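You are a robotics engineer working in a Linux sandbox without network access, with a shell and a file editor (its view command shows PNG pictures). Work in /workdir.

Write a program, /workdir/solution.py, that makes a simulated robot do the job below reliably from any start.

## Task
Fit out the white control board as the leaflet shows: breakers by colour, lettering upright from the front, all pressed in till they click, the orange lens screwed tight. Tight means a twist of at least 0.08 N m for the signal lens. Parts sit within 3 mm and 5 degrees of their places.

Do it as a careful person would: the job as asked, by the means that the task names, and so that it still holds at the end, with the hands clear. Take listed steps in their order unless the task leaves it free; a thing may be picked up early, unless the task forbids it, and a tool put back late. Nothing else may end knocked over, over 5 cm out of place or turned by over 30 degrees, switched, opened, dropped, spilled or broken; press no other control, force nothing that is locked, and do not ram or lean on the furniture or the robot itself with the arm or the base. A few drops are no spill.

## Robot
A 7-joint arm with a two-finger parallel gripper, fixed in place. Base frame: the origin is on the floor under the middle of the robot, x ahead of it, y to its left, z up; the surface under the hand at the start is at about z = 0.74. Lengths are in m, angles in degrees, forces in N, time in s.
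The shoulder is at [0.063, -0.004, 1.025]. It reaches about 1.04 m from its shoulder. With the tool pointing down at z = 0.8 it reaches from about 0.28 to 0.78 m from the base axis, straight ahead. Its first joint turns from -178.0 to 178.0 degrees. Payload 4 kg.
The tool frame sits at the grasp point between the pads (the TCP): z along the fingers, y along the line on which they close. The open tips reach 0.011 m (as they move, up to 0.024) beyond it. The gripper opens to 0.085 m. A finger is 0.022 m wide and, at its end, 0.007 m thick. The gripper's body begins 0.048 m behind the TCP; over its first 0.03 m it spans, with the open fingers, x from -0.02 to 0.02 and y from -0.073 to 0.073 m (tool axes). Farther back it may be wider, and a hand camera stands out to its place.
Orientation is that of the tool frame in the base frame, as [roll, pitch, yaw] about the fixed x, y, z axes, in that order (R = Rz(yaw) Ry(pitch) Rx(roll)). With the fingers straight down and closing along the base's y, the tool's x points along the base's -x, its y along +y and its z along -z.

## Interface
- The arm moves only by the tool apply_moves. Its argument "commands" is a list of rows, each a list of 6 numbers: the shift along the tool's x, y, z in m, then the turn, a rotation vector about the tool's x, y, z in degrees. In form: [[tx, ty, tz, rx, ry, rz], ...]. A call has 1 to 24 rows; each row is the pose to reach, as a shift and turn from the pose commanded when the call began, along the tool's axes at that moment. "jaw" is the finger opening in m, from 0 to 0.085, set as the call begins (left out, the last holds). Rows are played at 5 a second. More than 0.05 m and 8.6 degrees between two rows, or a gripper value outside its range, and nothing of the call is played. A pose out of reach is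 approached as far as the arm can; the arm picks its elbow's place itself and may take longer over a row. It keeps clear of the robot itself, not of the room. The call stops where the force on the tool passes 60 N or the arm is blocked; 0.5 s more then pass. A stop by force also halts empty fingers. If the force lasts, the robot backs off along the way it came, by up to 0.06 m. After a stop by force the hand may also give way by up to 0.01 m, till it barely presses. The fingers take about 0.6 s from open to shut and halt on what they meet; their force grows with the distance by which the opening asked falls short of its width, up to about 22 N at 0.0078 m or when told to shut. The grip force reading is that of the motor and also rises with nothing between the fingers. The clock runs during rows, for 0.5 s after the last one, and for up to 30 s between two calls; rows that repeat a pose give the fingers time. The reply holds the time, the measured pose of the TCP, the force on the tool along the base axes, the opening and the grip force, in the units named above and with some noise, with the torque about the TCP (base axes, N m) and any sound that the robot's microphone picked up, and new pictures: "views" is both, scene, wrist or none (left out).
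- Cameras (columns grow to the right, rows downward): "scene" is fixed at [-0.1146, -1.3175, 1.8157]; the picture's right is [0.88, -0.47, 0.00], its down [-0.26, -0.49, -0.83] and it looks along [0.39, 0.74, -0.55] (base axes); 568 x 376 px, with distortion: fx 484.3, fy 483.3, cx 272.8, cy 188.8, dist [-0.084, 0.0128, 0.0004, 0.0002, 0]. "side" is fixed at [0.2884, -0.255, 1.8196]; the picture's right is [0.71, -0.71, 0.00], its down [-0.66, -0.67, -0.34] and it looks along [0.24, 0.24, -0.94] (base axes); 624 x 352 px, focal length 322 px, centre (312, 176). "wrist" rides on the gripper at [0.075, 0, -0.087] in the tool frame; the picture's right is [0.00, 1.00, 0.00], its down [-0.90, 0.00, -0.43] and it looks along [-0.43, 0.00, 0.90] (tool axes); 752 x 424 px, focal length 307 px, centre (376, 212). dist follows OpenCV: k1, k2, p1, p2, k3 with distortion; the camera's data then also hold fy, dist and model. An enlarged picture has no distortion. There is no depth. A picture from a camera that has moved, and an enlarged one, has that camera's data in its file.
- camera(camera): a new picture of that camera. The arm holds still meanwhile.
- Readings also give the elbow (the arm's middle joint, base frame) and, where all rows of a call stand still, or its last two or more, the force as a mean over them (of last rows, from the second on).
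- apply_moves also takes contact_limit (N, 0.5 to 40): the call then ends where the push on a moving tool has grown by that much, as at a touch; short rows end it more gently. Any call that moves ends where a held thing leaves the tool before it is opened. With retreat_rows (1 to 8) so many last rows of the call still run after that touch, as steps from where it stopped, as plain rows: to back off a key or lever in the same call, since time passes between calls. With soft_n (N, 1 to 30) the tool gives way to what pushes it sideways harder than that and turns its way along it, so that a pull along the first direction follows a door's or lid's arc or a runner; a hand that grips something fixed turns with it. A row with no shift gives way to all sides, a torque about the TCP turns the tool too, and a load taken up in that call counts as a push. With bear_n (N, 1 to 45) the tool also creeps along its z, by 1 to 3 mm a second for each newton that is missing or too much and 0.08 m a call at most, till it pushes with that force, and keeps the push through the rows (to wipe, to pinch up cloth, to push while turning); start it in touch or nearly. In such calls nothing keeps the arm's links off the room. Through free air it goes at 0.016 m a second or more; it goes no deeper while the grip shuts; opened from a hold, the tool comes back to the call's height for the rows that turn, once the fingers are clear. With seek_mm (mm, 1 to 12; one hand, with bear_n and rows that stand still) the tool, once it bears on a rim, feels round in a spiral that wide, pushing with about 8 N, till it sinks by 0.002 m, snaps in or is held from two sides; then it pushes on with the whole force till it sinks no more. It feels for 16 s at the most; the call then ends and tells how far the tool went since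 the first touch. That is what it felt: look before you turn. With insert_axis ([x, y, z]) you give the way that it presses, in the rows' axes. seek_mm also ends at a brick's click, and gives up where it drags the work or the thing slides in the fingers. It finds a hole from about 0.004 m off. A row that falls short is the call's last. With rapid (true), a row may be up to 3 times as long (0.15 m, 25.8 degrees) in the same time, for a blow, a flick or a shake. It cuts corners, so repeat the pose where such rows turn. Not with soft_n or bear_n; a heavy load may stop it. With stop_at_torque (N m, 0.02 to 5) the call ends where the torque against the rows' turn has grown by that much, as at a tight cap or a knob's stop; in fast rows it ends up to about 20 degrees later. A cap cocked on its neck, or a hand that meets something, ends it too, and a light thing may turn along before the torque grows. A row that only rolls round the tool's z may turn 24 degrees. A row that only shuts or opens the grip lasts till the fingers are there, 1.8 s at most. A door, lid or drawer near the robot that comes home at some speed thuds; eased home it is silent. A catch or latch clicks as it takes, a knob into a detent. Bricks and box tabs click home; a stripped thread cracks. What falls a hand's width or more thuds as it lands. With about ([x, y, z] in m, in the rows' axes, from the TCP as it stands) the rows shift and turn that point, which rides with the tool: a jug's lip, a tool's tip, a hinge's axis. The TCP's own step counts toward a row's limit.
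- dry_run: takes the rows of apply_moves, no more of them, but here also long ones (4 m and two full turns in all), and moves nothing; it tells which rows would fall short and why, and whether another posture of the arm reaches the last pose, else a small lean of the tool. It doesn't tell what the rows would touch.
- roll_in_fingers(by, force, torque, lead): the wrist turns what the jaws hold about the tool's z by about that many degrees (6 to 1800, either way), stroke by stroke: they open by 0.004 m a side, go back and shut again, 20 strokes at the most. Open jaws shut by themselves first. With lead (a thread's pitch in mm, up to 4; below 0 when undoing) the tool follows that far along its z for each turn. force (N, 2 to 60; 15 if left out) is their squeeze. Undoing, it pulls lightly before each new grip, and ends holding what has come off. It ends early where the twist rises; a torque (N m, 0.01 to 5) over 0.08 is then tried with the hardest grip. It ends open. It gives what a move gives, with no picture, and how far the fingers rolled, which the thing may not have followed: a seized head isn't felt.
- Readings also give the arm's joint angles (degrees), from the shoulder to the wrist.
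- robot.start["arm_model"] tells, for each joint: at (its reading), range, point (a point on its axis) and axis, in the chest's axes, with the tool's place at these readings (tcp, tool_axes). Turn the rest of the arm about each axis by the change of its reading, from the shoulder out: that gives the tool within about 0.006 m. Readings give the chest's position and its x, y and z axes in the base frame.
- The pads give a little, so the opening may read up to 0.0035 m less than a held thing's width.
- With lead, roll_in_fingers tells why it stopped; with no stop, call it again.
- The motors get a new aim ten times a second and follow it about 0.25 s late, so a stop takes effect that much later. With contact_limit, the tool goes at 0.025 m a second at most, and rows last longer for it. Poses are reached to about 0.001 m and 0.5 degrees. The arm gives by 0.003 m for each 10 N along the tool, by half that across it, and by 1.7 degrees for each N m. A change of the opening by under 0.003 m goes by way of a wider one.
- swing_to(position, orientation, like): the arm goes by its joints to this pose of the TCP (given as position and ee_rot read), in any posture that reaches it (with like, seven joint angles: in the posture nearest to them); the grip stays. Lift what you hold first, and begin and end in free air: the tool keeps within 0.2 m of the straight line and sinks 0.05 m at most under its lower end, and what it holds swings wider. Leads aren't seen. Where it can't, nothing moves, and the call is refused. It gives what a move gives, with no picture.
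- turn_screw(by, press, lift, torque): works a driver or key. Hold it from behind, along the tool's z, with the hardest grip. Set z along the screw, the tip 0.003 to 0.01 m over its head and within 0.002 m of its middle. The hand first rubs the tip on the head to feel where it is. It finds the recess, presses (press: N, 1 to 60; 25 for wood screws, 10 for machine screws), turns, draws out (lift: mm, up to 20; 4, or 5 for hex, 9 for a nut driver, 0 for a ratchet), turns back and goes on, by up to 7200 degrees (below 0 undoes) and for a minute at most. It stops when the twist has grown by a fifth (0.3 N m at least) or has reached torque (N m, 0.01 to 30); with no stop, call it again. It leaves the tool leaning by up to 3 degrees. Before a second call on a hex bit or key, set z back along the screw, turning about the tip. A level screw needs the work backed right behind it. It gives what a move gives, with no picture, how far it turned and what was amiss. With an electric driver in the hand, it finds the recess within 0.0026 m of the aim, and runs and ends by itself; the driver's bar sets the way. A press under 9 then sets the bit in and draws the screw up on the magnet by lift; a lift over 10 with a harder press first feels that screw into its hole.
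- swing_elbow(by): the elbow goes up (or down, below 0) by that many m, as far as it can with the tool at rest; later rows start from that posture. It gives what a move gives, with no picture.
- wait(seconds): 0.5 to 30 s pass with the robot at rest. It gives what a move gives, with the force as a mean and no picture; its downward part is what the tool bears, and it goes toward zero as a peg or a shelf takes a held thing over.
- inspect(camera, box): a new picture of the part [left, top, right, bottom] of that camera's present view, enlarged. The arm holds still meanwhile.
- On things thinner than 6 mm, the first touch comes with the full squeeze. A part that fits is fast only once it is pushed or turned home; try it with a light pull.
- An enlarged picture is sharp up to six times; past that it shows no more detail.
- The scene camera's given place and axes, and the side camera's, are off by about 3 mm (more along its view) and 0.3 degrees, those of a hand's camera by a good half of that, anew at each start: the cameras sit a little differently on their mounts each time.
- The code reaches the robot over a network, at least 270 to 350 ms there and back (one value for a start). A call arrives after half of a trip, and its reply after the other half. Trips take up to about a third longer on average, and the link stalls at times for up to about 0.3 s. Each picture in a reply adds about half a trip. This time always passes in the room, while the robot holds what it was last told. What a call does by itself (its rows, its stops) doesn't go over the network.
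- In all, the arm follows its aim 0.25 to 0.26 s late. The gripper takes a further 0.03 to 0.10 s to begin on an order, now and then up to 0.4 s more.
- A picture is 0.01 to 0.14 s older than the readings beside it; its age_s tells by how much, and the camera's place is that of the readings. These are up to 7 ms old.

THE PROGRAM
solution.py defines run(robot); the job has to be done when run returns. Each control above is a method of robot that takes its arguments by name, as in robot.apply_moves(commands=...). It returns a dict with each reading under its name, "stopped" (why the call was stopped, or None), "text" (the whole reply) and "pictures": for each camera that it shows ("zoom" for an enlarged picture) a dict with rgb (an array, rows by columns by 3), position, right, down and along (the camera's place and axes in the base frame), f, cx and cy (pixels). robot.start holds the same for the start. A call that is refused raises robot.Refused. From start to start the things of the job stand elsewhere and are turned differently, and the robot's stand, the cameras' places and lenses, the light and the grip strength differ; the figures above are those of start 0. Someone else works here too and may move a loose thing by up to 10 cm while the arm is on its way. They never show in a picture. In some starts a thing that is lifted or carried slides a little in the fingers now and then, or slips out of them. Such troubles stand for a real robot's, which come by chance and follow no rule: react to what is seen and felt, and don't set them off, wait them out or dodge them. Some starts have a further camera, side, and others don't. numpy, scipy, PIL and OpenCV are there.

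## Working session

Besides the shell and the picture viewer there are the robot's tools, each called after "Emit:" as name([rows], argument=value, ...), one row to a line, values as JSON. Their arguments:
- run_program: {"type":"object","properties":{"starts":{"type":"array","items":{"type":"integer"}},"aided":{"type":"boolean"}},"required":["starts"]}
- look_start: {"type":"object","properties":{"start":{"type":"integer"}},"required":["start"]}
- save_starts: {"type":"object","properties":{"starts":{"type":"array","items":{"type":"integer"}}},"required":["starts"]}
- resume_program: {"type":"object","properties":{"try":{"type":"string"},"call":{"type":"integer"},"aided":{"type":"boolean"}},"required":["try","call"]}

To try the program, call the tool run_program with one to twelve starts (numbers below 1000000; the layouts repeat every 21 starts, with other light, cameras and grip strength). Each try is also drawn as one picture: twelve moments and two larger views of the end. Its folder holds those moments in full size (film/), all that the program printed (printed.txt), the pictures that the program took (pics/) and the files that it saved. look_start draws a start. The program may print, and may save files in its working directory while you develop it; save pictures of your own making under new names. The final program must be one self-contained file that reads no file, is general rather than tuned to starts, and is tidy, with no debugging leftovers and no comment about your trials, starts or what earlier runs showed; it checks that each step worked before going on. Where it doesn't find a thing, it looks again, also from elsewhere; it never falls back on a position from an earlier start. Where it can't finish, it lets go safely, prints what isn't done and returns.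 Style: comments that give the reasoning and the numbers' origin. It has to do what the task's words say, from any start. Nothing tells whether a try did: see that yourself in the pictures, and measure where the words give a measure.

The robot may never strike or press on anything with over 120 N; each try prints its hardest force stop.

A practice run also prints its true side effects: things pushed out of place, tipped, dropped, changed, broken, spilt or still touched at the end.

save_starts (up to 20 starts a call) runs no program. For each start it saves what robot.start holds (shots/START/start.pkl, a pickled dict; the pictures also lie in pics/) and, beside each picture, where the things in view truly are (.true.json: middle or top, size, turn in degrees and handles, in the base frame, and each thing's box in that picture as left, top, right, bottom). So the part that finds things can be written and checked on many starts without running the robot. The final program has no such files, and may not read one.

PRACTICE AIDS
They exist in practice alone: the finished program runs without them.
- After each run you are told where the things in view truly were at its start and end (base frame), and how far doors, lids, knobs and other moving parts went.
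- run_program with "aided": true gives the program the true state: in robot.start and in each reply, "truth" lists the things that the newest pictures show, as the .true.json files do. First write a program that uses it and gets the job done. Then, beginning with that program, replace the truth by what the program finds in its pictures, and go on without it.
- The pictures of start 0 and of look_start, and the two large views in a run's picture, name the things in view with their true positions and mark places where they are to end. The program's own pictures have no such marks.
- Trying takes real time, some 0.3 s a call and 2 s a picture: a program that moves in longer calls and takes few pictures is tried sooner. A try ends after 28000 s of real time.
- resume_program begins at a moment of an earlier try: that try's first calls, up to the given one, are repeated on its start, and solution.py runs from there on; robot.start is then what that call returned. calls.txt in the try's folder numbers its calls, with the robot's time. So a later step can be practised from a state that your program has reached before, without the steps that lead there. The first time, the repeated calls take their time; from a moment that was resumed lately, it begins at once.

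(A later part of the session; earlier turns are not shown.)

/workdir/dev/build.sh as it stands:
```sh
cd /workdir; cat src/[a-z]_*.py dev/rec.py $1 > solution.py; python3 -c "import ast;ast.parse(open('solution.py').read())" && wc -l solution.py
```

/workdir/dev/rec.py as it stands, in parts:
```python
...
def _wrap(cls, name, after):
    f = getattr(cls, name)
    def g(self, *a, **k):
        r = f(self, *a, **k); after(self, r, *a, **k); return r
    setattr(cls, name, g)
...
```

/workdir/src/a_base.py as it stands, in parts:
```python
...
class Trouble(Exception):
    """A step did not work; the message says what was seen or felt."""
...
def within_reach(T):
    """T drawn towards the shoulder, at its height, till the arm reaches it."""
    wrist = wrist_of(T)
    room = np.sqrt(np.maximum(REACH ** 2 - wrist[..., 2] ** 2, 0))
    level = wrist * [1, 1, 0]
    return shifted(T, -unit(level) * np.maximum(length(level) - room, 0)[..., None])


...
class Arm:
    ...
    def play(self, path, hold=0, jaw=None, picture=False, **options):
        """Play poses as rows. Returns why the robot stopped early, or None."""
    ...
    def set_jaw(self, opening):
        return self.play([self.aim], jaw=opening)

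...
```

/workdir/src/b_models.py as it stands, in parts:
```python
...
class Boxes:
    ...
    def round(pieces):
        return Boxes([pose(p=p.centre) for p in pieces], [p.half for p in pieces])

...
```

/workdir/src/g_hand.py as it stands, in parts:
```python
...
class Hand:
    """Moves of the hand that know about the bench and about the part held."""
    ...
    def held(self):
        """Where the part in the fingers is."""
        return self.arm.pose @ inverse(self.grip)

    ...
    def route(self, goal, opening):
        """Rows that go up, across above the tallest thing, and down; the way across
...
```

```bash
cd /workdir/dev; cat > x_drop.py <<'E'
_rng = [None]; _travel = Hand.travel; _fresh = [False]
_wrap(Hand, 'pick', lambda h, r, m: _fresh.__setitem__(0, True))
def _travel2(h, goal, jaw=None, picture=False):
    _rng[0] = _rng[0] or np.random.default_rng(int(abs(h.world.board[0, 3] * 1e6)))
    fresh, _fresh[0] = _fresh[0], False
    if h.part and fresh and _rng[0].random() < 0.25:
        path = h.route(within_reach(goal), 0)
        if len(path) > 4:
            k = int(_rng[0].integers(len(path) // 3, len(path) - 1))
            h.arm.play(path[:k], hold=1)
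            h.arm.play(path[k:k + 2], jaw=h.width + 8)
            h.arm.set_jaw(h.width - 12)
            raise Trouble('DEV drop %s at %s' % (h.part.model.name, (h.held()[:3, 3] - h.world.board[:3, 3]).round()))
    return _travel(h, goal, jaw, picture)
Hand.travel = _travel2
E
bash build.sh dev/x_drop.py
```

```text
2373 solution.py
```

Emit:
run_program(starts=[63,64,68,69,70,71], aided=true)

```text
start 63: the program ran to its end; ended at 761 s after 336 calls; force stops 0; side effects: none; picture: runs/019_start63/film.png
truly, at the start (base frame, m): orange breaker middle [0.512, 0.245, 0.77], turned -90.0 degrees; green breaker middle [0.512, -0.265, 0.77], turned -90.0 degrees; yellow breaker middle [0.512, 0.365, 0.77], turned -90.0 degrees; orange breaker middle [0.512, -0.305, 0.77], turned -90.0 degrees; orange breaker middle [0.512, 0.325, 0.77], turned -90.0 degrees; yellow breaker middle [0.512, -0.345, 0.77], turned -90.0 degrees; green breaker middle [0.512, 0.285, 0.77], turned -90.0 degrees; orange breaker middle [0.512, -0.225, 0.77], turned -90.0 degrees; speed controller middle [0.58, 0.362, 0.763], turned 11.0 degrees; speed controller middle [0.613, 0.283, 0.763], turned -4.0 degrees; speed controller middle [0.665, -0.422, 0.758], turned -79.0 degrees; speed controller middle [0.758, -0.368, 0.763], turned 1.0 degrees; robot computer middle [0.683, 0.381, 0.763], turned -143.0 degrees; voltage regulator middle [0.474, -0.401, 0.757], turned 179.0 degrees; robot radio middle [0.748, -0.265, 0.761], turned -63.0 degrees; signal lens middle [0.665, -0.333, 0.77], turned 16.0 degrees
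truly, at the end (base frame, m): orange breaker middle [0.61, 0.049, 0.791], turned -90.0 degrees; green breaker middle [0.55, -0.003, 0.791], turned 90.0 degrees; yellow breaker middle [0.61, -0.003, 0.791], turned -90.0 degrees; orange breaker middle [0.55, 0.049, 0.791], turned -90.0 degrees; orange breaker middle [0.55, -0.029, 0.791], turned 90.0 degrees; yellow breaker middle [0.55, 0.023, 0.791], turned -90.0 degrees; green breaker middle [0.61, 0.023, 0.791], turned -90.0 degrees; orange breaker middle [0.61, -0.029, 0.791], turned -90.0 degrees; speed controller middle [0.546, 0.132, 0.772], turned 90.0 degrees; speed controller middle [0.612, 0.132, 0.772], turned 90.0 degrees; speed controller middle [0.546, -0.112, 0.772], turned -90.0 degrees; speed controller middle [0.612, -0.112, 0.772], turned -90.0 degrees; robot computer middle [0.706, 0.132, 0.772], turned -90.0 degrees; voltage regulator middle [0.706, 0.042, 0.77], turned -90.0 degrees; robot radio middle [0.706, -0.042, 0.77], turned -90.0 degrees; signal lens middle [0.706, -0.133, 0.79], turned -161.0 degrees
  it was felt in regulator ['snap']
  the lens: wound 723 h -1.4 twist 0.23 True []
  trouble: DEV drop orange breaker at [ -27. -155.   86.]
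  trouble: DEV drop orange breaker at [ -28. -160.   87.]
  trouble: DEV drop orange breaker at [-54. 221.  84.]
  trouble: DEV drop green breaker at [-37. -57.  86.]
All 16 parts are in.
calls 337 sim 761 real 909 cpu 50

start 64: the program ran to its end; ended at 997 s after 377 calls; force stops 0; side effects: none; picture: runs/019_start64/film.png
truly, at the start (base frame, m): orange breaker middle [0.622, 0.159, 0.756], turned 138.0 degrees; green breaker middle [0.612, -0.315, 0.77], turned -90.0 degrees; yellow breaker middle [0.612, 0.315, 0.77], turned -90.0 degrees; orange breaker middle [0.612, -0.355, 0.77], turned -90.0 degrees; orange breaker middle [0.612, 0.275, 0.77], turned -90.0 degrees; yellow breaker middle [0.612, -0.395, 0.77], turned -90.0 degrees; green breaker middle [0.614, 0.215, 0.768], turned -78.0 degrees; orange breaker middle [0.612, -0.275, 0.77], turned -90.0 degrees; speed controller middle [0.9, 0.265, 0.752], turned -94.0 degrees; speed controller middle [0.605, 0.387, 0.759], turned -41.0 degrees; speed controller middle [0.525, -0.333, 0.752], turned 89.0 degrees; speed controller middle [0.552, -0.187, 0.759], turned -106.0 degrees; robot computer middle [0.723, 0.232, 0.763], turned 104.0 degrees; voltage regulator middle [0.553, -0.409, 0.756], turned 86.0 degrees; robot radio middle [0.685, -0.453, 0.759], turned -131.0 degrees; signal lens middle [0.766, -0.402, 0.77], turned 86.0 degrees
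truly, at the end (base frame, m): orange breaker middle [0.65, -0.079, 0.791], turned -90.0 degrees; green breaker middle [0.65, -0.053, 0.791], turned -91.0 degrees; yellow breaker middle [0.65, -0.027, 0.791], turned -90.0 degrees; orange breaker middle [0.71, -0.079, 0.791], turned -90.0 degrees; orange breaker middle [0.71, -0.001, 0.791], turned -90.0 degrees; yellow breaker middle [0.71, -0.053, 0.791], turned -90.0 degrees; green breaker middle [0.71, -0.027, 0.791], turned -90.0 degrees; orange breaker middle [0.65, -0.001, 0.791], turned -90.0 degrees; speed controller middle [0.712, 0.082, 0.773], turned -90.0 degrees; speed controller middle [0.646, 0.082, 0.772], turned -90.0 degrees; speed controller middle [0.461, -0.326, 0.752], turned 85.0 degrees; speed controller middle [0.712, -0.162, 0.772], turned -90.0 degrees; robot computer middle [0.806, 0.082, 0.772], turned -90.0 degrees; voltage regulator middle [0.806, -0.008, 0.77], turned -90.0 degrees; robot radio middle [0.806, -0.092, 0.77], turned -90.0 degrees; signal lens middle [0.806, -0.183, 0.79], turned 172.0 degrees
  it was pressed computer True
  trouble: DEV drop regulator at [  16. -141.   86.]
  the lens: wound 719 h -0.3 twist 0.26 True []
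  trouble: stopped in row 7: the held thing left the tool; the commanded pose is now the measured one
  trouble: the speed controller is not where it was
  trouble: the speed controller is not where it was
  trouble: the speed controller is not where it was
  trouble: the speed controller is not where it was
  sliding the speed controller
  trouble: no grip reaches it
  trouble: DEV drop orange breaker at [16.  1. 85.]
  trouble: no grip reaches it
  sliding the speed controller
  trouble: neither a grip nor a fingertip reaches it
  sliding the speed controller
  trouble: neither a grip nor a fingertip reaches it
  sliding the speed controller
  trouble: neither a grip nor a fingertip reaches it
  sliding the speed controller
  trouble: neither a grip nor a fingertip reaches it
  sliding the speed controller
  trouble: neither a grip nor a fingertip reaches it
Not done: speed controller for the frame at (-34, -122)
calls 378 sim 996 real 1143 cpu 102

start 68: the program ran to its end; ended at 1975 s after 689 calls; force stops 0; side effects: none; picture: runs/019_start68/film.png
truly, at the start (base frame, m): orange breaker middle [0.526, 0.116, 0.756], turned -104.0 degrees; green breaker middle [0.512, -0.365, 0.77], turned -90.0 degrees; yellow breaker middle [0.512, 0.265, 0.77], turned -90.0 degrees; orange breaker middle [0.512, -0.405, 0.77], turned -90.0 degrees; orange breaker middle [0.512, 0.225, 0.77], turned -90.0 degrees; yellow breaker middle [0.55, -0.445, 0.756], turned -180.0 degrees; green breaker middle [0.512, 0.185, 0.77], turned -90.0 degrees; orange breaker middle [0.512, -0.325, 0.77], turned -90.0 degrees; speed controller middle [0.709, 0.172, 0.763], turned -104.0 degrees; speed controller middle [0.608, 0.195, 0.763], turned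 146.0 degrees; speed controller middle [0.425, -0.319, 0.752], turned 175.0 degrees; speed controller middle [0.617, -0.324, 0.763], turned 150.0 degrees; robot computer middle [0.696, 0.296, 0.763], turned 131.0 degrees; voltage regulator middle [0.422, -0.433, 0.75], turned 51.0 degrees; robot radio middle [0.43, -0.238, 0.756], turned -39.0 degrees; signal lens middle [0.636, -0.454, 0.77], turned 36.0 degrees
truly, at the end (base frame, m): orange breaker middle [0.55, -0.051, 0.791], turned -90.0 degrees; green breaker middle [0.61, -0.077, 0.791], turned -90.0 degrees; yellow breaker middle [0.61, -0.103, 0.791], turned -89.0 degrees; orange breaker middle [0.61, -0.129, 0.791], turned 90.0 degrees; orange breaker middle [0.61, -0.051, 0.791], turned -90.0 degrees; yellow breaker middle [0.55, -0.077, 0.791], turned -89.0 degrees; green breaker middle [0.55, -0.103, 0.791], turned 90.0 degrees; orange breaker middle [0.544, -0.239, 0.786], turned -90.0 degrees; speed controller middle [0.546, 0.032, 0.772], turned -90.0 degrees; speed controller middle [0.612, 0.032, 0.772], turned 90.0 degrees; speed controller middle [0.546, -0.212, 0.772], turned 90.0 degrees; speed controller middle [0.612, -0.212, 0.772], turned 90.0 degrees; robot computer middle [0.706, 0.032, 0.772], turned -90.0 degrees; voltage regulator middle [0.427, -0.139, 0.756], turned 0.0 degrees; robot radio middle [0.706, -0.142, 0.77], turned -90.0 degrees; signal lens middle [0.706, -0.233, 0.79], turned 164.0 degrees
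  trouble: DEV drop computer at [123. 200.  57.]
  trouble: DEV drop computer at [125. 122.  55.]
  trouble: DEV drop regulator at [124.  33.  55.]
  trouble: the plan does not settle
  trouble: the plan does not settle
  trouble: the plan does not settle
  trouble: the plan does not settle
  trouble: the plan does not settle
  trouble: DEV drop radio at [ -32. -108.   58.]
  the lens: wound 732 h -0.6 twist 0.17 True []
  trouble: DEV drop speed controller at [-35. 123.  29.]
  it was pressed speed controller True
  trouble: DEV drop orange breaker at [-11. -78.  86.]
  trouble: DEV drop orange breaker at [ 29. -39.  87.]
  trouble: the fingers met something 7 mm short of the grip
  sliding the orange breaker
  trouble: neither a grip nor a fingertip reaches it
  sliding the orange breaker
  trouble: neither a grip nor a fingertip reaches it
  sliding the orange breaker
  trouble: neither a grip nor a fingertip reaches it
  sliding the orange breaker
  trouble: neither a grip nor a fingertip reaches it
  sliding the orange breaker
  trouble: neither a grip nor a fingertip reaches it
  trouble: DEV drop green breaker at [13. 56. 86.]
  trouble: DEV drop green breaker at [  1. -68.  86.]
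  trouble: DEV drop green breaker at [ 26. 103. 100.]
  trouble: DEV drop green breaker at [ -6.  71. 105.]
  trouble: DEV drop green breaker at [ 90. 240.  69.]
  trouble: DEV drop green breaker at [-31. -13.  85.]
  sliding the green breaker
  trouble: no grip reaches it
  trouble: the wrist cannot bend that way
  trouble: the plan does not settle
  trouble: the plan does not settle
  trouble: the plan does not settle
  trouble: the plan does not settle
  trouble: the plan does not settle
  trouble: DEV drop regulator at [-10.  18. 102.]
  trouble: no grip reaches it
  sliding the orange breaker
  trouble: neither a grip nor a fingertip reaches it
  sliding the orange breaker
  trouble: neither a grip nor a fingertip reaches it
  sliding the orange breaker
  trouble: neither a grip nor a fingertip reaches it
  sliding the orange breaker
  trouble: neither a grip nor a fingertip reaches it
  sliding the orange breaker
  trouble: neither a grip nor a fingertip reaches it
  trouble: DEV drop green breaker at [-169.  100.   68.]
  the arm unwound [17. 15. -4. 75.  1. 89. -4.]
Not done: regulator for the frame at (126, 32)
Not done: orange breaker for the slot at (-30, -39)
calls 690 sim 1975 real 2056 cpu 184

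start 69: the program ran to its end; ended at 928 s after 364 calls; force stops 0; side effects: none; picture: runs/019_start69/film.png
truly, at the start (base frame, m): orange breaker middle [0.528, 0.123, 0.756], turned -177.0 degrees; green breaker middle [0.512, -0.365, 0.77], turned -90.0 degrees; yellow breaker middle [0.512, 0.265, 0.77], turned -90.0 degrees; orange breaker middle [0.512, -0.405, 0.77], turned -90.0 degrees; orange breaker middle [0.512, 0.228, 0.771], turned -90.0 degrees; yellow breaker middle [0.523, -0.463, 0.768], turned 89.0 degrees; green breaker middle [0.521, 0.206, 0.763], turned -90.0 degrees; orange breaker middle [0.512, -0.325, 0.77], turned -90.0 degrees; speed controller middle [0.434, 0.2, 0.758], turned -143.0 degrees; speed controller middle [0.596, 0.339, 0.752], turned 160.0 degrees; speed controller middle [0.815, -0.446, 0.752], turned 8.0 degrees; speed controller middle [0.432, -0.336, 0.752], turned -104.0 degrees; robot computer middle [0.703, 0.278, 0.763], turned -171.0 degrees; voltage regulator middle [0.795, -0.345, 0.755], turned -114.0 degrees; robot radio middle [0.685, -0.527, 0.756], turned 114.0 degrees; signal lens middle [0.64, -0.445, 0.77], turned -90.0 degrees
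truly, at the end (base frame, m): orange breaker middle [0.55, -0.129, 0.791], turned 90.0 degrees; green breaker middle [0.61, -0.077, 0.791], turned -90.0 degrees; yellow breaker middle [0.55, -0.077, 0.791], turned -90.0 degrees; orange breaker middle [0.61, -0.129, 0.791], turned -90.0 degrees; orange breaker middle [0.55, -0.051, 0.791], turned -90.0 degrees; yellow breaker middle [0.61, -0.103, 0.791], turned 90.0 degrees; green breaker middle [0.55, -0.103, 0.791], turned 91.0 degrees; orange breaker middle [0.61, -0.051, 0.791], turned -90.0 degrees; speed controller middle [0.612, 0.032, 0.772], turned -90.0 degrees; speed controller middle [0.546, 0.032, 0.772], turned 90.0 degrees; speed controller middle [0.546, -0.212, 0.772], turned 90.0 degrees; speed controller middle [0.612, -0.212, 0.772], turned -90.0 degrees; robot computer middle [0.706, 0.032, 0.772], turned -90.0 degrees; voltage regulator middle [0.706, -0.058, 0.77], turned -90.0 degrees; robot radio middle [0.706, -0.142, 0.77], turned -90.0 degrees; signal lens middle [0.59, -0.299, 0.767], turned -50.0 degrees
  the arm unwound [19. 15. -6. 75.  2. 90. -5.]
  it was felt in computer ['snap']
  trouble: DEV drop radio at [ 109. -176.   85.]
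  trouble: DEV drop signal lens at [ 124. -144.   64.]
  trouble: the signal lens is not where it was
  trouble: the signal lens is not where it was
  trouble: the signal lens is not where it was
  trouble: the signal lens is not where it was
  trouble: the signal lens is not where it was
  it was felt in orange breaker ['snap']
  trouble: the signal lens is not where it was
  trouble: the signal lens is not where it was
  trouble: the signal lens is not where it was
  trouble: the signal lens is not where it was
  trouble: the signal lens is not where it was
  trouble: the signal lens is not where it was
Not done: signal lens for the socket at (126, -143)
calls 365 sim 927 real 1016 cpu 77

start 70: the program ran to its end; ended at 983 s after 400 calls; force stops 0; side effects: none; picture: runs/019_start70/film.png
truly, at the start (base frame, m): orange breaker middle [0.512, 0.145, 0.77], turned -90.0 degrees; green breaker middle [0.512, -0.364, 0.771], turned -88.0 degrees; yellow breaker middle [0.512, 0.265, 0.77], turned -90.0 degrees; orange breaker middle [0.525, -0.385, 0.764], turned -88.0 degrees; orange breaker middle [0.512, 0.225, 0.77], turned -90.0 degrees; yellow breaker middle [0.512, -0.445, 0.77], turned -90.0 degrees; green breaker middle [0.512, 0.185, 0.77], turned -90.0 degrees; orange breaker middle [0.519, -0.294, 0.756], turned 93.0 degrees; speed controller middle [0.436, 0.311, 0.752], turned -140.0 degrees; speed controller middle [0.444, 0.161, 0.752], turned 91.0 degrees; speed controller middle [0.463, -0.505, 0.758], turned 152.0 degrees; speed controller middle [0.772, -0.52, 0.752], turned 165.0 degrees; robot computer middle [0.52, 0.328, 0.76], turned 90.0 degrees; voltage regulator middle [0.632, -0.508, 0.757], turned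 79.0 degrees; robot radio middle [0.796, -0.386, 0.757], turned 117.0 degrees; signal lens middle [0.64, -0.445, 0.77], turned -90.0 degrees
truly, at the end (base frame, m): orange breaker middle [0.61, -0.051, 0.791], turned -90.0 degrees; green breaker middle [0.61, -0.077, 0.791], turned -90.0 degrees; yellow breaker middle [0.55, -0.077, 0.791], turned -90.0 degrees; orange breaker middle [0.61, -0.129, 0.791], turned -91.0 degrees; orange breaker middle [0.55, -0.051, 0.791], turned -90.0 degrees; yellow breaker middle [0.61, -0.103, 0.791], turned -90.0 degrees; green breaker middle [0.55, -0.103, 0.791], turned -91.0 degrees; orange breaker middle [0.55, -0.129, 0.791], turned 90.0 degrees; speed controller middle [0.546, 0.032, 0.772], turned -90.0 degrees; speed controller middle [0.612, 0.032, 0.772], turned 90.0 degrees; speed controller middle [0.546, -0.212, 0.772], turned 90.0 degrees; speed controller middle [0.612, -0.212, 0.772], turned 90.0 degrees; robot computer middle [0.706, 0.032, 0.772], turned -90.0 degrees; voltage regulator middle [0.706, -0.058, 0.77], turned -91.0 degrees; robot radio middle [0.706, -0.142, 0.77], turned -90.0 degrees; signal lens middle [0.706, -0.233, 0.79], turned 149.0 degrees
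  it was felt in regulator ['snap']
  trouble: DEV drop signal lens at [ 120. -156.   64.]
  trouble: the signal lens is not where it was
  trouble: the fingers shut to 42 mm, not 32
  trouble: the signal lens is not where it was
  trouble: the signal lens is not where it was
  trouble: the fingers shut to 37 mm, not 32
  trouble: DEV drop speed controller at [ -35. -122.   31.]
  it was pressed speed controller True
  trouble: DEV drop orange breaker at [ 5. 51. 84.]
  trouble: DEV drop green breaker at [-19. 145.  85.]
  trouble: DEV drop signal lens at [  91. -240.   36.]
  the lens: wound 719 h -0.5 twist 0.26 True []
All 16 parts are in.
calls 401 sim 983 real 1068 cpu 68

start 71: the program ran to its end; ended at 970 s after 397 calls; force stops 0; side effects: none; picture: runs/019_start71/film.png
truly, at the start (base frame, m): orange breaker middle [0.512, 0.045, 0.77], turned -90.0 degrees; green breaker middle [0.512, -0.465, 0.77], turned -90.0 degrees; yellow breaker middle [0.488, 0.189, 0.756], turned -99.0 degrees; orange breaker middle [0.512, -0.505, 0.77], turned -90.0 degrees; orange breaker middle [0.512, 0.125, 0.77], turned -90.0 degrees; yellow breaker middle [0.495, -0.573, 0.756], turned -93.0 degrees; green breaker middle [0.512, 0.085, 0.77], turned -90.0 degrees; orange breaker middle [0.512, -0.425, 0.77], turned -90.0 degrees; speed controller middle [0.419, -0.132, 0.752], turned 9.0 degrees; speed controller middle [0.653, 0.18, 0.763], turned -21.0 degrees; speed controller middle [0.672, -0.615, 0.759], turned 51.0 degrees; speed controller middle [0.418, -0.541, 0.752], turned -4.0 degrees; robot computer middle [0.761, 0.083, 0.763], turned -132.0 degrees; voltage regulator middle [0.525, -0.62, 0.75], turned 80.0 degrees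; robot radio middle [0.444, -0.315, 0.756], turned 104.0 degrees; signal lens middle [0.736, -0.548, 0.77], turned 88.0 degrees
truly, at the end (base frame, m): orange breaker middle [0.61, -0.151, 0.791], turned -90.0 degrees; green breaker middle [0.55, -0.203, 0.791], turned 90.0 degrees; yellow breaker middle [0.55, -0.177, 0.791], turned -90.0 degrees; orange breaker middle [0.61, -0.229, 0.791], turned -90.0 degrees; orange breaker middle [0.55, -0.151, 0.791], turned -90.0 degrees; yellow breaker middle [0.61, -0.203, 0.791], turned 90.0 degrees; green breaker middle [0.61, -0.177, 0.791], turned -90.0 degrees; orange breaker middle [0.55, -0.229, 0.791], turned -90.0 degrees; speed controller middle [0.612, -0.068, 0.772], turned 90.0 degrees; speed controller middle [0.546, -0.068, 0.772], turned -90.0 degrees; speed controller middle [0.546, -0.312, 0.772], turned -90.0 degrees; speed controller middle [0.612, -0.312, 0.772], turned -90.0 degrees; robot computer middle [0.706, -0.068, 0.772], turned -90.0 degrees; voltage regulator middle [0.706, -0.158, 0.77], turned -90.0 degrees; robot radio middle [0.706, -0.242, 0.77], turned -90.0 degrees; signal lens middle [0.968, -0.772, 0.756], turned -144.0 degrees
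  it stopped -1.5 mm short without a click; lifting it to measure again
  it was pressed regulator True
  trouble: DEV drop radio at [127. -54.  54.]
  it was pressed radio False
  trouble: it did not click
  trouble: DEV drop signal lens at [ 128. -161.   64.]
  no signal lens is to be seen
  trouble: the fingers met something 11 mm short of the grip
  trouble: DEV drop orange breaker at [ 29. -39.  83.]
  it was pressed orange breaker True
  trouble: DEV drop green breaker at [-30. -13.  83.]
  no signal lens is to be seen
Not done: signal lens for the socket at (126, -143)
calls 398 sim 970 real 1023 cpu 80
```

```bash
cd /workdir/dev; n=$(grep -n "left the tool" ../runs/019_start64/dev.txt | cut -d: -f1); sed -n "$((n-3)),$((n+32))p" ../runs/019_start64/dev.txt | sed 's/  */ /g; s/\[ /[/g; s/speed //' | cut -c1-150
```

```text
[175 433] refit controller True [0. 0.1 0.1 -0. -0. 0. ] 3 [3.12, 0.98, 0.81, 0.25] at [-154.9 -292.7 -9.1] tilt 0
[175 433] controller for the frame at (-34, -122)
[179 441] picked cost 1.9 w 34/48 lean 0 open 34.0 miss [0. -1.5 -0.7 0.1 0. -0.4] F [0.1 0. 0.1] j [-24. 53. 21. 79. -22. 52. -40.]
[180 443] trouble: stopped in row 7: the held thing left the tool; the commanded pose is now the measured one
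[183 450] refit orange breaker True [-0. -0.2 0. -0.1 0. -0. ] 3 [3.1, 0.77, 1.0, 0.45] at [-67.9 -235.2 15. ] tilt 0
[184 454] refit orange breaker True [-0.2 0.1 -0.2 0. 0. 0.2] 3 [3.86, 0.96, 0.93, 0.45] at [-68.1 -235.1 14.8] tilt 0
[185 458] found controller [-20.3 -45.5 29. ] tilt 90 2
[186 467] refit controller False [0. 0. 0. 0. 0. 0.] 2 [0.39, 0.2, 1.0, -0.01] at [-20.3 -45.5 29. ] tilt 90
[186 467] trouble: the controller is not where it was
[190 481] found controller [7. 30.6 47. ] tilt 90 1
[191 485] agree controller -1.27 
[191 485] agree controller 0.78 
[191 485] refit controller True [1.9 1.6 -17.9 127.2 -0.1 127.2] 1 [-0.06, 0.51, 0.99, -0.55] at [8.8 32.2 29.1] tilt 90
[193 492] agree controller -0.42 
[193 492] refit controller False [0. 0. 0. 0. 0. 0.] 1 [-0.49, 0.29, 0.99, -0.55] at [8.8 32.2 29.1] tilt 90
[193 492] found controller [-11.8 -32.3 29.2] tilt 90 2
[194 498] agree controller -0.42 
[194 498] refit controller False [0. 0. 0. 0. 0. 0.] 2 [-0.55, 0.26, 0.97, -0.55] at [-11.8 -32.3 29.2] tilt 90
[194 498] found controller [-220.4 -288.3 -9. ] tilt 180 1
[196 508] agree controller -0.63 
[196 508] agree controller 0.57 
[196 508] refit controller True [38.3 -0. 28.2 -49.8 115.3 -34.1] 1 [1.34, 0.53, 0.95, 0.0] at [-182.1 -288.3 19.2] tilt 58
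[197 513] refit controller False [0. 0. 0. 0. 0. 0.] 1 [-0.77, 0.1, 0.5, 0.0] at [-182.1 -288.3 19.2] tilt 58
[197 513] trouble: the controller is not where it was
[202 526] found controller [-38.4 -12.1 22. ] tilt 0 2
[203 530] agree controller 0.33 
[203 530] refit controller False [0. 0. 0. 0. 0. 0.] 2 [-0.22, 0.45, 0.92, -0.55] at [-38.4 -12.1 22. ] tilt 0
[203 530] trouble: the controller is not where it was
[207 544] found controller [-220.2 -289.2 -9. ] tilt 0 2
[208 552] refit controller True [1.8 3.7 3.4 -179. 14.5 -3.7] 3 [2.36, 0.99, 1.0, 0.0] at [-218.5 -285.6 -5.6] tilt 178
[209 558] agree green breaker 0.59 
[209 558] refit green breaker True [-0.2 0.4 0.5 0. -0.1 0.6] 3 [2.9, 0.85, 0.73, 0.45] at [-68.2 -274.6 15.4] tilt 0
[209 558] agree controller -0.19 
[209 558] refit controller False [0. 0. 0. 0. 0. 0.] 3 [0.57, 0.37, 0.61, 0.0] at [-218.5 -285.6 -5.6] tilt 178
[209 558] trouble: the controller is not where it was
[212 568] found controller [20.6 -99.2 24.5] tilt 42 1
```

```bash
cd /workdir; wc -l src/*.py; ls dev | head -80; ls runs | tail -20
```

```text
   286 src/a_base.py
   303 src/b_models.py
   230 src/c_sight.py
    75 src/d_board.py
   352 src/e_parts.py
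   343 src/f_plan.py
   441 src/g_hand.py
   246 src/h_job.py
  2276 total
aim.py
b1.py
b1.sh
b1r.py
b2.py
ba.py
base.py
both.sh
build.sh
c1.py
c2.py
c3.py
c4.py
c5.py
col.py
ds.py
e1.py
e2.py
e3.py
e4.py
e5.py
ed.py
f1.py
g1.py
h1.py
h2.py
h3.py
h3r.py
h4.py
h5.py
he0.npy
hv.py
hz.py
j1.py
l1.py
lay.py
lg.py
mont.py
p1.py
p2.py
p3.py
pv.py
r1.py
r2.py
rec.py
src_v14
src_v15
sv.py
sv.sh
t1.py
t10.py
t11.py
t12.py
t13.py
t14.py
t2.py
t3.py
t4.py
t5.py
t6.py
t7.py
t8.py
t9.py
tb.sh
tr.sh
tri.py
x_drop.py
x_first.py
z.py
015_start55
015_start56
015_start66
015_start67
016_start57
016_start58
016_start59
016_start60
016_start61
016_start62
016_start75
016_start76
017_start55
018_start55
019_start63
019_start64
019_start68
019_start69
019_start70
019_start71
```

```bash
cd /workdir; cat src/a_base.py
```

```text
"""Fit out the control board as its leaflet shows.

The hand camera finds the board and the loose parts by fitting models of them
to its pictures. Each part is then gripped, measured again in the fingers, set
into its place and pressed till it clicks; the lens is screwed on instead.

Lengths are in mm and angles in degrees; only the Arm class talks metres.
A pose is a 4 x 4 matrix, and most helpers also take a stack of them.
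"""
import itertools

import cv2
import numpy as np
from scipy.spatial.transform import Rotation

EX, EY, EZ = np.eye(3)


class Trouble(Exception):
    """A step did not work; the message says what was seen or felt."""


# ---------------------------------------------------------------- geometry

def turn(vector):
    """Rotation matrix of a rotation vector in degrees."""
    vector = np.array(vector, float)
    flat = Rotation.from_rotvec(vector.reshape(-1, 3), degrees=True)
    return flat.as_matrix().reshape(vector.shape[:-1] + (3, 3))


def turn_vector(R):
    return Rotation.from_matrix(np.array(R)).as_rotvec(degrees=True)


def about(axis, angle):
    return turn(np.asarray(angle, float)[..., None] * axis)


def pose(R=np.eye(3), p=np.zeros(3)):
    R, p = np.asarray(R, float), np.asarray(p, float)
    T = np.zeros(np.broadcast_shapes(R.shape[:-2], p.shape[:-1]) + (4, 4))
    T[..., :3, :3], T[..., :3, 3], T[..., 3, 3] = R, p, 1
    return T


def inverse(T):
    R = np.swapaxes(T[..., :3, :3], -1, -2)
    return pose(R, -(R @ T[..., :3, 3:])[..., 0])


def place(T, points):
    """Points of a frame, seen from outside it."""
    return points @ np.swapaxes(T[..., :3, :3], -1, -2) + T[..., None, :3, 3]


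def shifted(T, by):
    return pose(T[..., :3, :3], T[..., :3, 3] + by)


def turned(T, R, pivot):
    """T turned by R (outer axes) about a point."""
    arm = (T[..., :3, 3] - pivot)[..., None]
    return pose(R @ T[..., :3, :3], pivot + (R @ arm)[..., 0])


def length(v):
    return np.linalg.norm(v, axis=-1)


def unit(v):
    return v / np.maximum(length(v), 1e-9)[..., None]


def angle_between(a, b):
    return np.degrees(np.arctan2(length(np.cross(a, b)), np.sum(a * b, -1)))


def swing(a, b):
    """Rotation vector of the shortest turn from direction a to direction b."""
    return unit(np.cross(a, b)) * angle_between(a, b)[..., None]


def difference(A, B):
    """How far two poses are apart, in mm and in degrees."""
    return (length(A[:3, 3] - B[:3, 3]),
            length(turn_vector(A[:3, :3].T @ B[:3, :3])))


def wrap(angle):
    return (angle + 180) % 360 - 180


def bearing(v):
    return np.degrees(np.arctan2(v[1], v[0]))


def nudged(T, step):
    """T shifted, and turned about its own origin, both along the outer axes."""
    return pose(turn(step[3:]) @ T[:3, :3], T[:3, 3] + step[:3])


def nearest_on(path, T):
    """The pose on a path of rows that lies nearest to T."""
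    starts, legs = path[:-1, :3, 3], np.diff(path[:, :3, 3], axis=0)
    t = np.clip(np.sum((T[:3, 3] - starts) * legs, 1) / (length(legs) ** 2 + 1e-9), 0, 1)
    points = starts + legs * t[:, None]
    row = length(points - T[:3, 3]).argmin()
    return pose(path[row + 1, :3, :3], points[row])


# --------------------------------------------------------------------- arm

# Link lengths as the arm model at the start gives them.
SHOULDER = np.array([60.0, 0.0, 1025.0])
UPPER_ARM, FOREARM, WRIST_TO_TCP = 420.8, 314.3, 309.5
# The stated 0.78 m with the tool down puts the wrist 725 mm from the shoulder;
# a little is kept in hand for corrections.
REACH = 717.0
# Joints 6 and 7 end at 117 and 175 degrees.
BEND_LIMIT, ROLL_LIMIT = 108.0, 165.0
# A wrist that comes straight or bends upward may flip over, and is then stuck.
LEAST_DROOP = 12.0
TOOL_DOWN = np.diag([-1.0, 1.0, -1.0])
# The leaflet, the tallest thing, ends at z = 1010, and a swing may sink by 50 mm.
SAFE_HEIGHT = 1120.0
# Just under the 50 mm and 8.6 degrees that a row may take.
ROW_MM, ROW_DEG, ROWS_A_CALL = 47.0, 8.2, 24


def tool_down(yaw, pitch=0.0):
    """Fingers down; a positive pitch tips them away from the camera's side."""
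    return about(EZ, yaw) @ about(EY, -pitch) @ TOOL_DOWN


def wrist_of(T):
    return T[..., :3, 3] - WRIST_TO_TCP * T[..., :3, 2] - SHOULDER


def wrist_joints(T):
    """Joints 6 and 7 for a tool pose, with the elbow straight up, and the part
    of that bend which is downward rather than to the side."""
    wrist = wrist_of(T)
    span = np.clip(length(wrist), 200, UPPER_ARM + FOREARM - 0.1)
    ahead = unit(wrist)
    up = unit(EZ - ahead * ahead[..., 2:])
    along = (span ** 2 + UPPER_ARM ** 2 - FOREARM ** 2) / (2 * span)
    rise = np.sqrt(UPPER_ARM ** 2 - along ** 2)
    forearm = unit(ahead * (span - along)[..., None] - up * rise[..., None])
    hinge = np.cross(T[..., :3, 2], forearm)
    roll = np.arctan2(-np.sum(hinge * T[..., :3, 0], -1),
                      np.sum(hinge * T[..., :3, 1], -1))
    bend = angle_between(forearm, T[..., :3, 2])
    return bend, np.degrees(roll), bend * np.sum(unit(hinge) * np.cross(ahead, up), -1)


def reachable(T, slack=0.0):
    bend, roll, droop = wrist_joints(T)
    return ((length(wrist_of(T)) <= REACH + slack) & (np.abs(roll) <= ROLL_LIMIT + slack)
            & (bend <= BEND_LIMIT + slack) & (droop >= LEAST_DROOP - slack))


def within_reach(T):
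    """T drawn towards the shoulder, at its height, till the arm reaches it."""
    wrist = wrist_of(T)
    room = np.sqrt(np.maximum(REACH ** 2 - wrist[..., 2] ** 2, 0))
    level = wrist * [1, 1, 0]
    return shifted(T, -unit(level) * np.maximum(length(level) - room, 0)[..., None])


def lean_and_yaw(T):
    lean = swing(-EZ, T[:3, 2])
    upright = turn(-lean) @ T[:3, :3] @ TOOL_DOWN
    return lean, bearing(upright[:, 0])


def line(A, B, roll=None, step=ROW_MM):
    """Row poses from A to B. Given joint 7 at A, the hand yaws the way round
    that keeps that joint furthest from its ends; otherwise the short way."""
    (lean_a, yaw_a), (lean_b, yaw_b) = lean_and_yaw(A), lean_and_yaw(B)
    shift, tip = B[:3, 3] - A[:3, 3], lean_b - lean_a
    short = wrap(yaw_b - yaw_a)

    def rows(yaw):
        # Lean and yaw partly add up, by the sine of half the lean.
        mix = np.sin(np.radians(max(length(lean_a), length(lean_b))) / 2)
        sweep = np.sqrt(tip @ tip + yaw ** 2 + 2 * mix * length(tip) * abs(yaw))
        count = int(np.ceil(max(length(shift) / step, sweep / ROW_DEG, 1e-6)))
        t = np.arange(1, count + 1) / count
        R = turn(lean_a + tip * t[:, None]) @ about(EZ, yaw_a + yaw * t) @ TOOL_DOWN
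        return pose(R, A[:3, 3] + shift * t[:, None])

    if roll is None:
        return rows(short)
    ways = [rows(short), rows(short - np.copysign(360, short))]
    return min(ways, key=lambda way: abs(roll_after(way, roll)))


def roll_after(path, roll):
    """Joint 7 at the end of a path that begins with it at roll."""
    return np.unwrap(np.r_[roll, wrist_joints(path)[1]], period=360)[-1]


class Arm:
    """The robot's calls, in mm and in base-frame poses.

    Rows count from the commanded pose, which no reading gives, so it is carried
    along here as the aim."""

    def __init__(self, robot):
        self.robot = robot
        self.sounds = []
        self.note(robot.start)
        self.aim = self.pose

    def note(self, reply):
        self.reply = reply
        R = Rotation.from_euler('xyz', reply['ee_rot'], degrees=True).as_matrix()
        self.pose = pose(R, 1000 * np.array(reply['position']))
        self.opening = 1000 * reply['opening']
        self.force = np.array(reply.get('mean force', reply['force']))
        self.roll = reply['joint angles'][6]
        self.stopped = reply.get('stopped') or next((key for key in reply if 'out of reach' in key), None)
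        if reply.get('heard'):
            self.sounds.append(str(reply['heard']))

    def heard(self, sound):
        return any(sound in entry for entry in self.sounds)

    def play(self, path, hold=0, jaw=None, picture=False, **options):
        """Play poses as rows. Returns why the robot stopped early, or None."""
        path = list(path) + [path[-1]] * hold
        if jaw is not None:
            options['jaw'] = float(np.clip(jaw, 0, 85)) / 1000
        while path:
            chunk, path = np.array(path[:ROWS_A_CALL]), path[ROWS_A_CALL:]
            steps = inverse(self.aim) @ chunk
            rows = np.c_[steps[:, :3, 3] / 1000, turn_vector(steps[:, :3, :3])]
            views = 'wrist' if picture and not path else 'none'
            self.note(self.robot.apply_moves(commands=rows.tolist(), views=views, **options))
            if self.stopped:
                on_line = "on the row's line" in self.stopped
                self.aim = nearest_on(np.r_[self.aim[None], chunk], self.pose) if on_line else self.pose
                break
            self.aim = chunk[-1]
        return self.stopped

    def move(self, goal, step=ROW_MM, **options):
        return self.play(line(self.aim, goal, step=step), **options)

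    def shift(self, by, **options):
        return self.move(shifted(self.aim, by), **options)

    def set_jaw(self, opening):
        return self.play([self.aim], jaw=opening)

    def take_bearing(self):
        """Friction leaves the tool up to 1.5 mm off the commanded pose, by much the
        same as long as it keeps its direction. Counting the next rows from where it
        truly is takes that error out."""
        self.aim = self.pose

    def swing_to(self, goal):
        """Go by the joints, into the elbow-up posture that the plans assume."""
        bend, roll, _ = wrist_joints(goal)
        self.note(self.robot.swing_to(
            position=(goal[:3, 3] / 1000).tolist(),
            orientation=Rotation.from_matrix(goal[:3, :3]).as_euler('xyz', degrees=True).tolist(),
            like=[float(bearing(wrist_of(goal))), 20, 0, 70, 0, float(bend), float(roll)]))
        self.aim = self.pose

    def twisted(self):
        """How far joint 7 is from where the plans assume it. The elbow drifts sideways
        as the hand turns and takes that joint along; a flipped wrist adds a half turn."""
        return abs(wrap(self.roll - wrist_joints(self.pose)[1]))

    def raise_elbow(self):
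        if self.twisted() > 15:
            self.note(self.robot.swing_elbow(by=0.3))
            self.aim = self.pose

    def unwind(self):
        """Rise over everything and swing into a plain posture there."""
        self.move(within_reach(shifted(self.aim, max(SAFE_HEIGHT - self.aim[2, 3], 0) * EZ)))
        ahead = unit(self.pose[:3, 3] * [1, 1, 0])
        self.swing_to(pose(tool_down(bearing(-ahead)), 480 * ahead + SAFE_HEIGHT * EZ))
```

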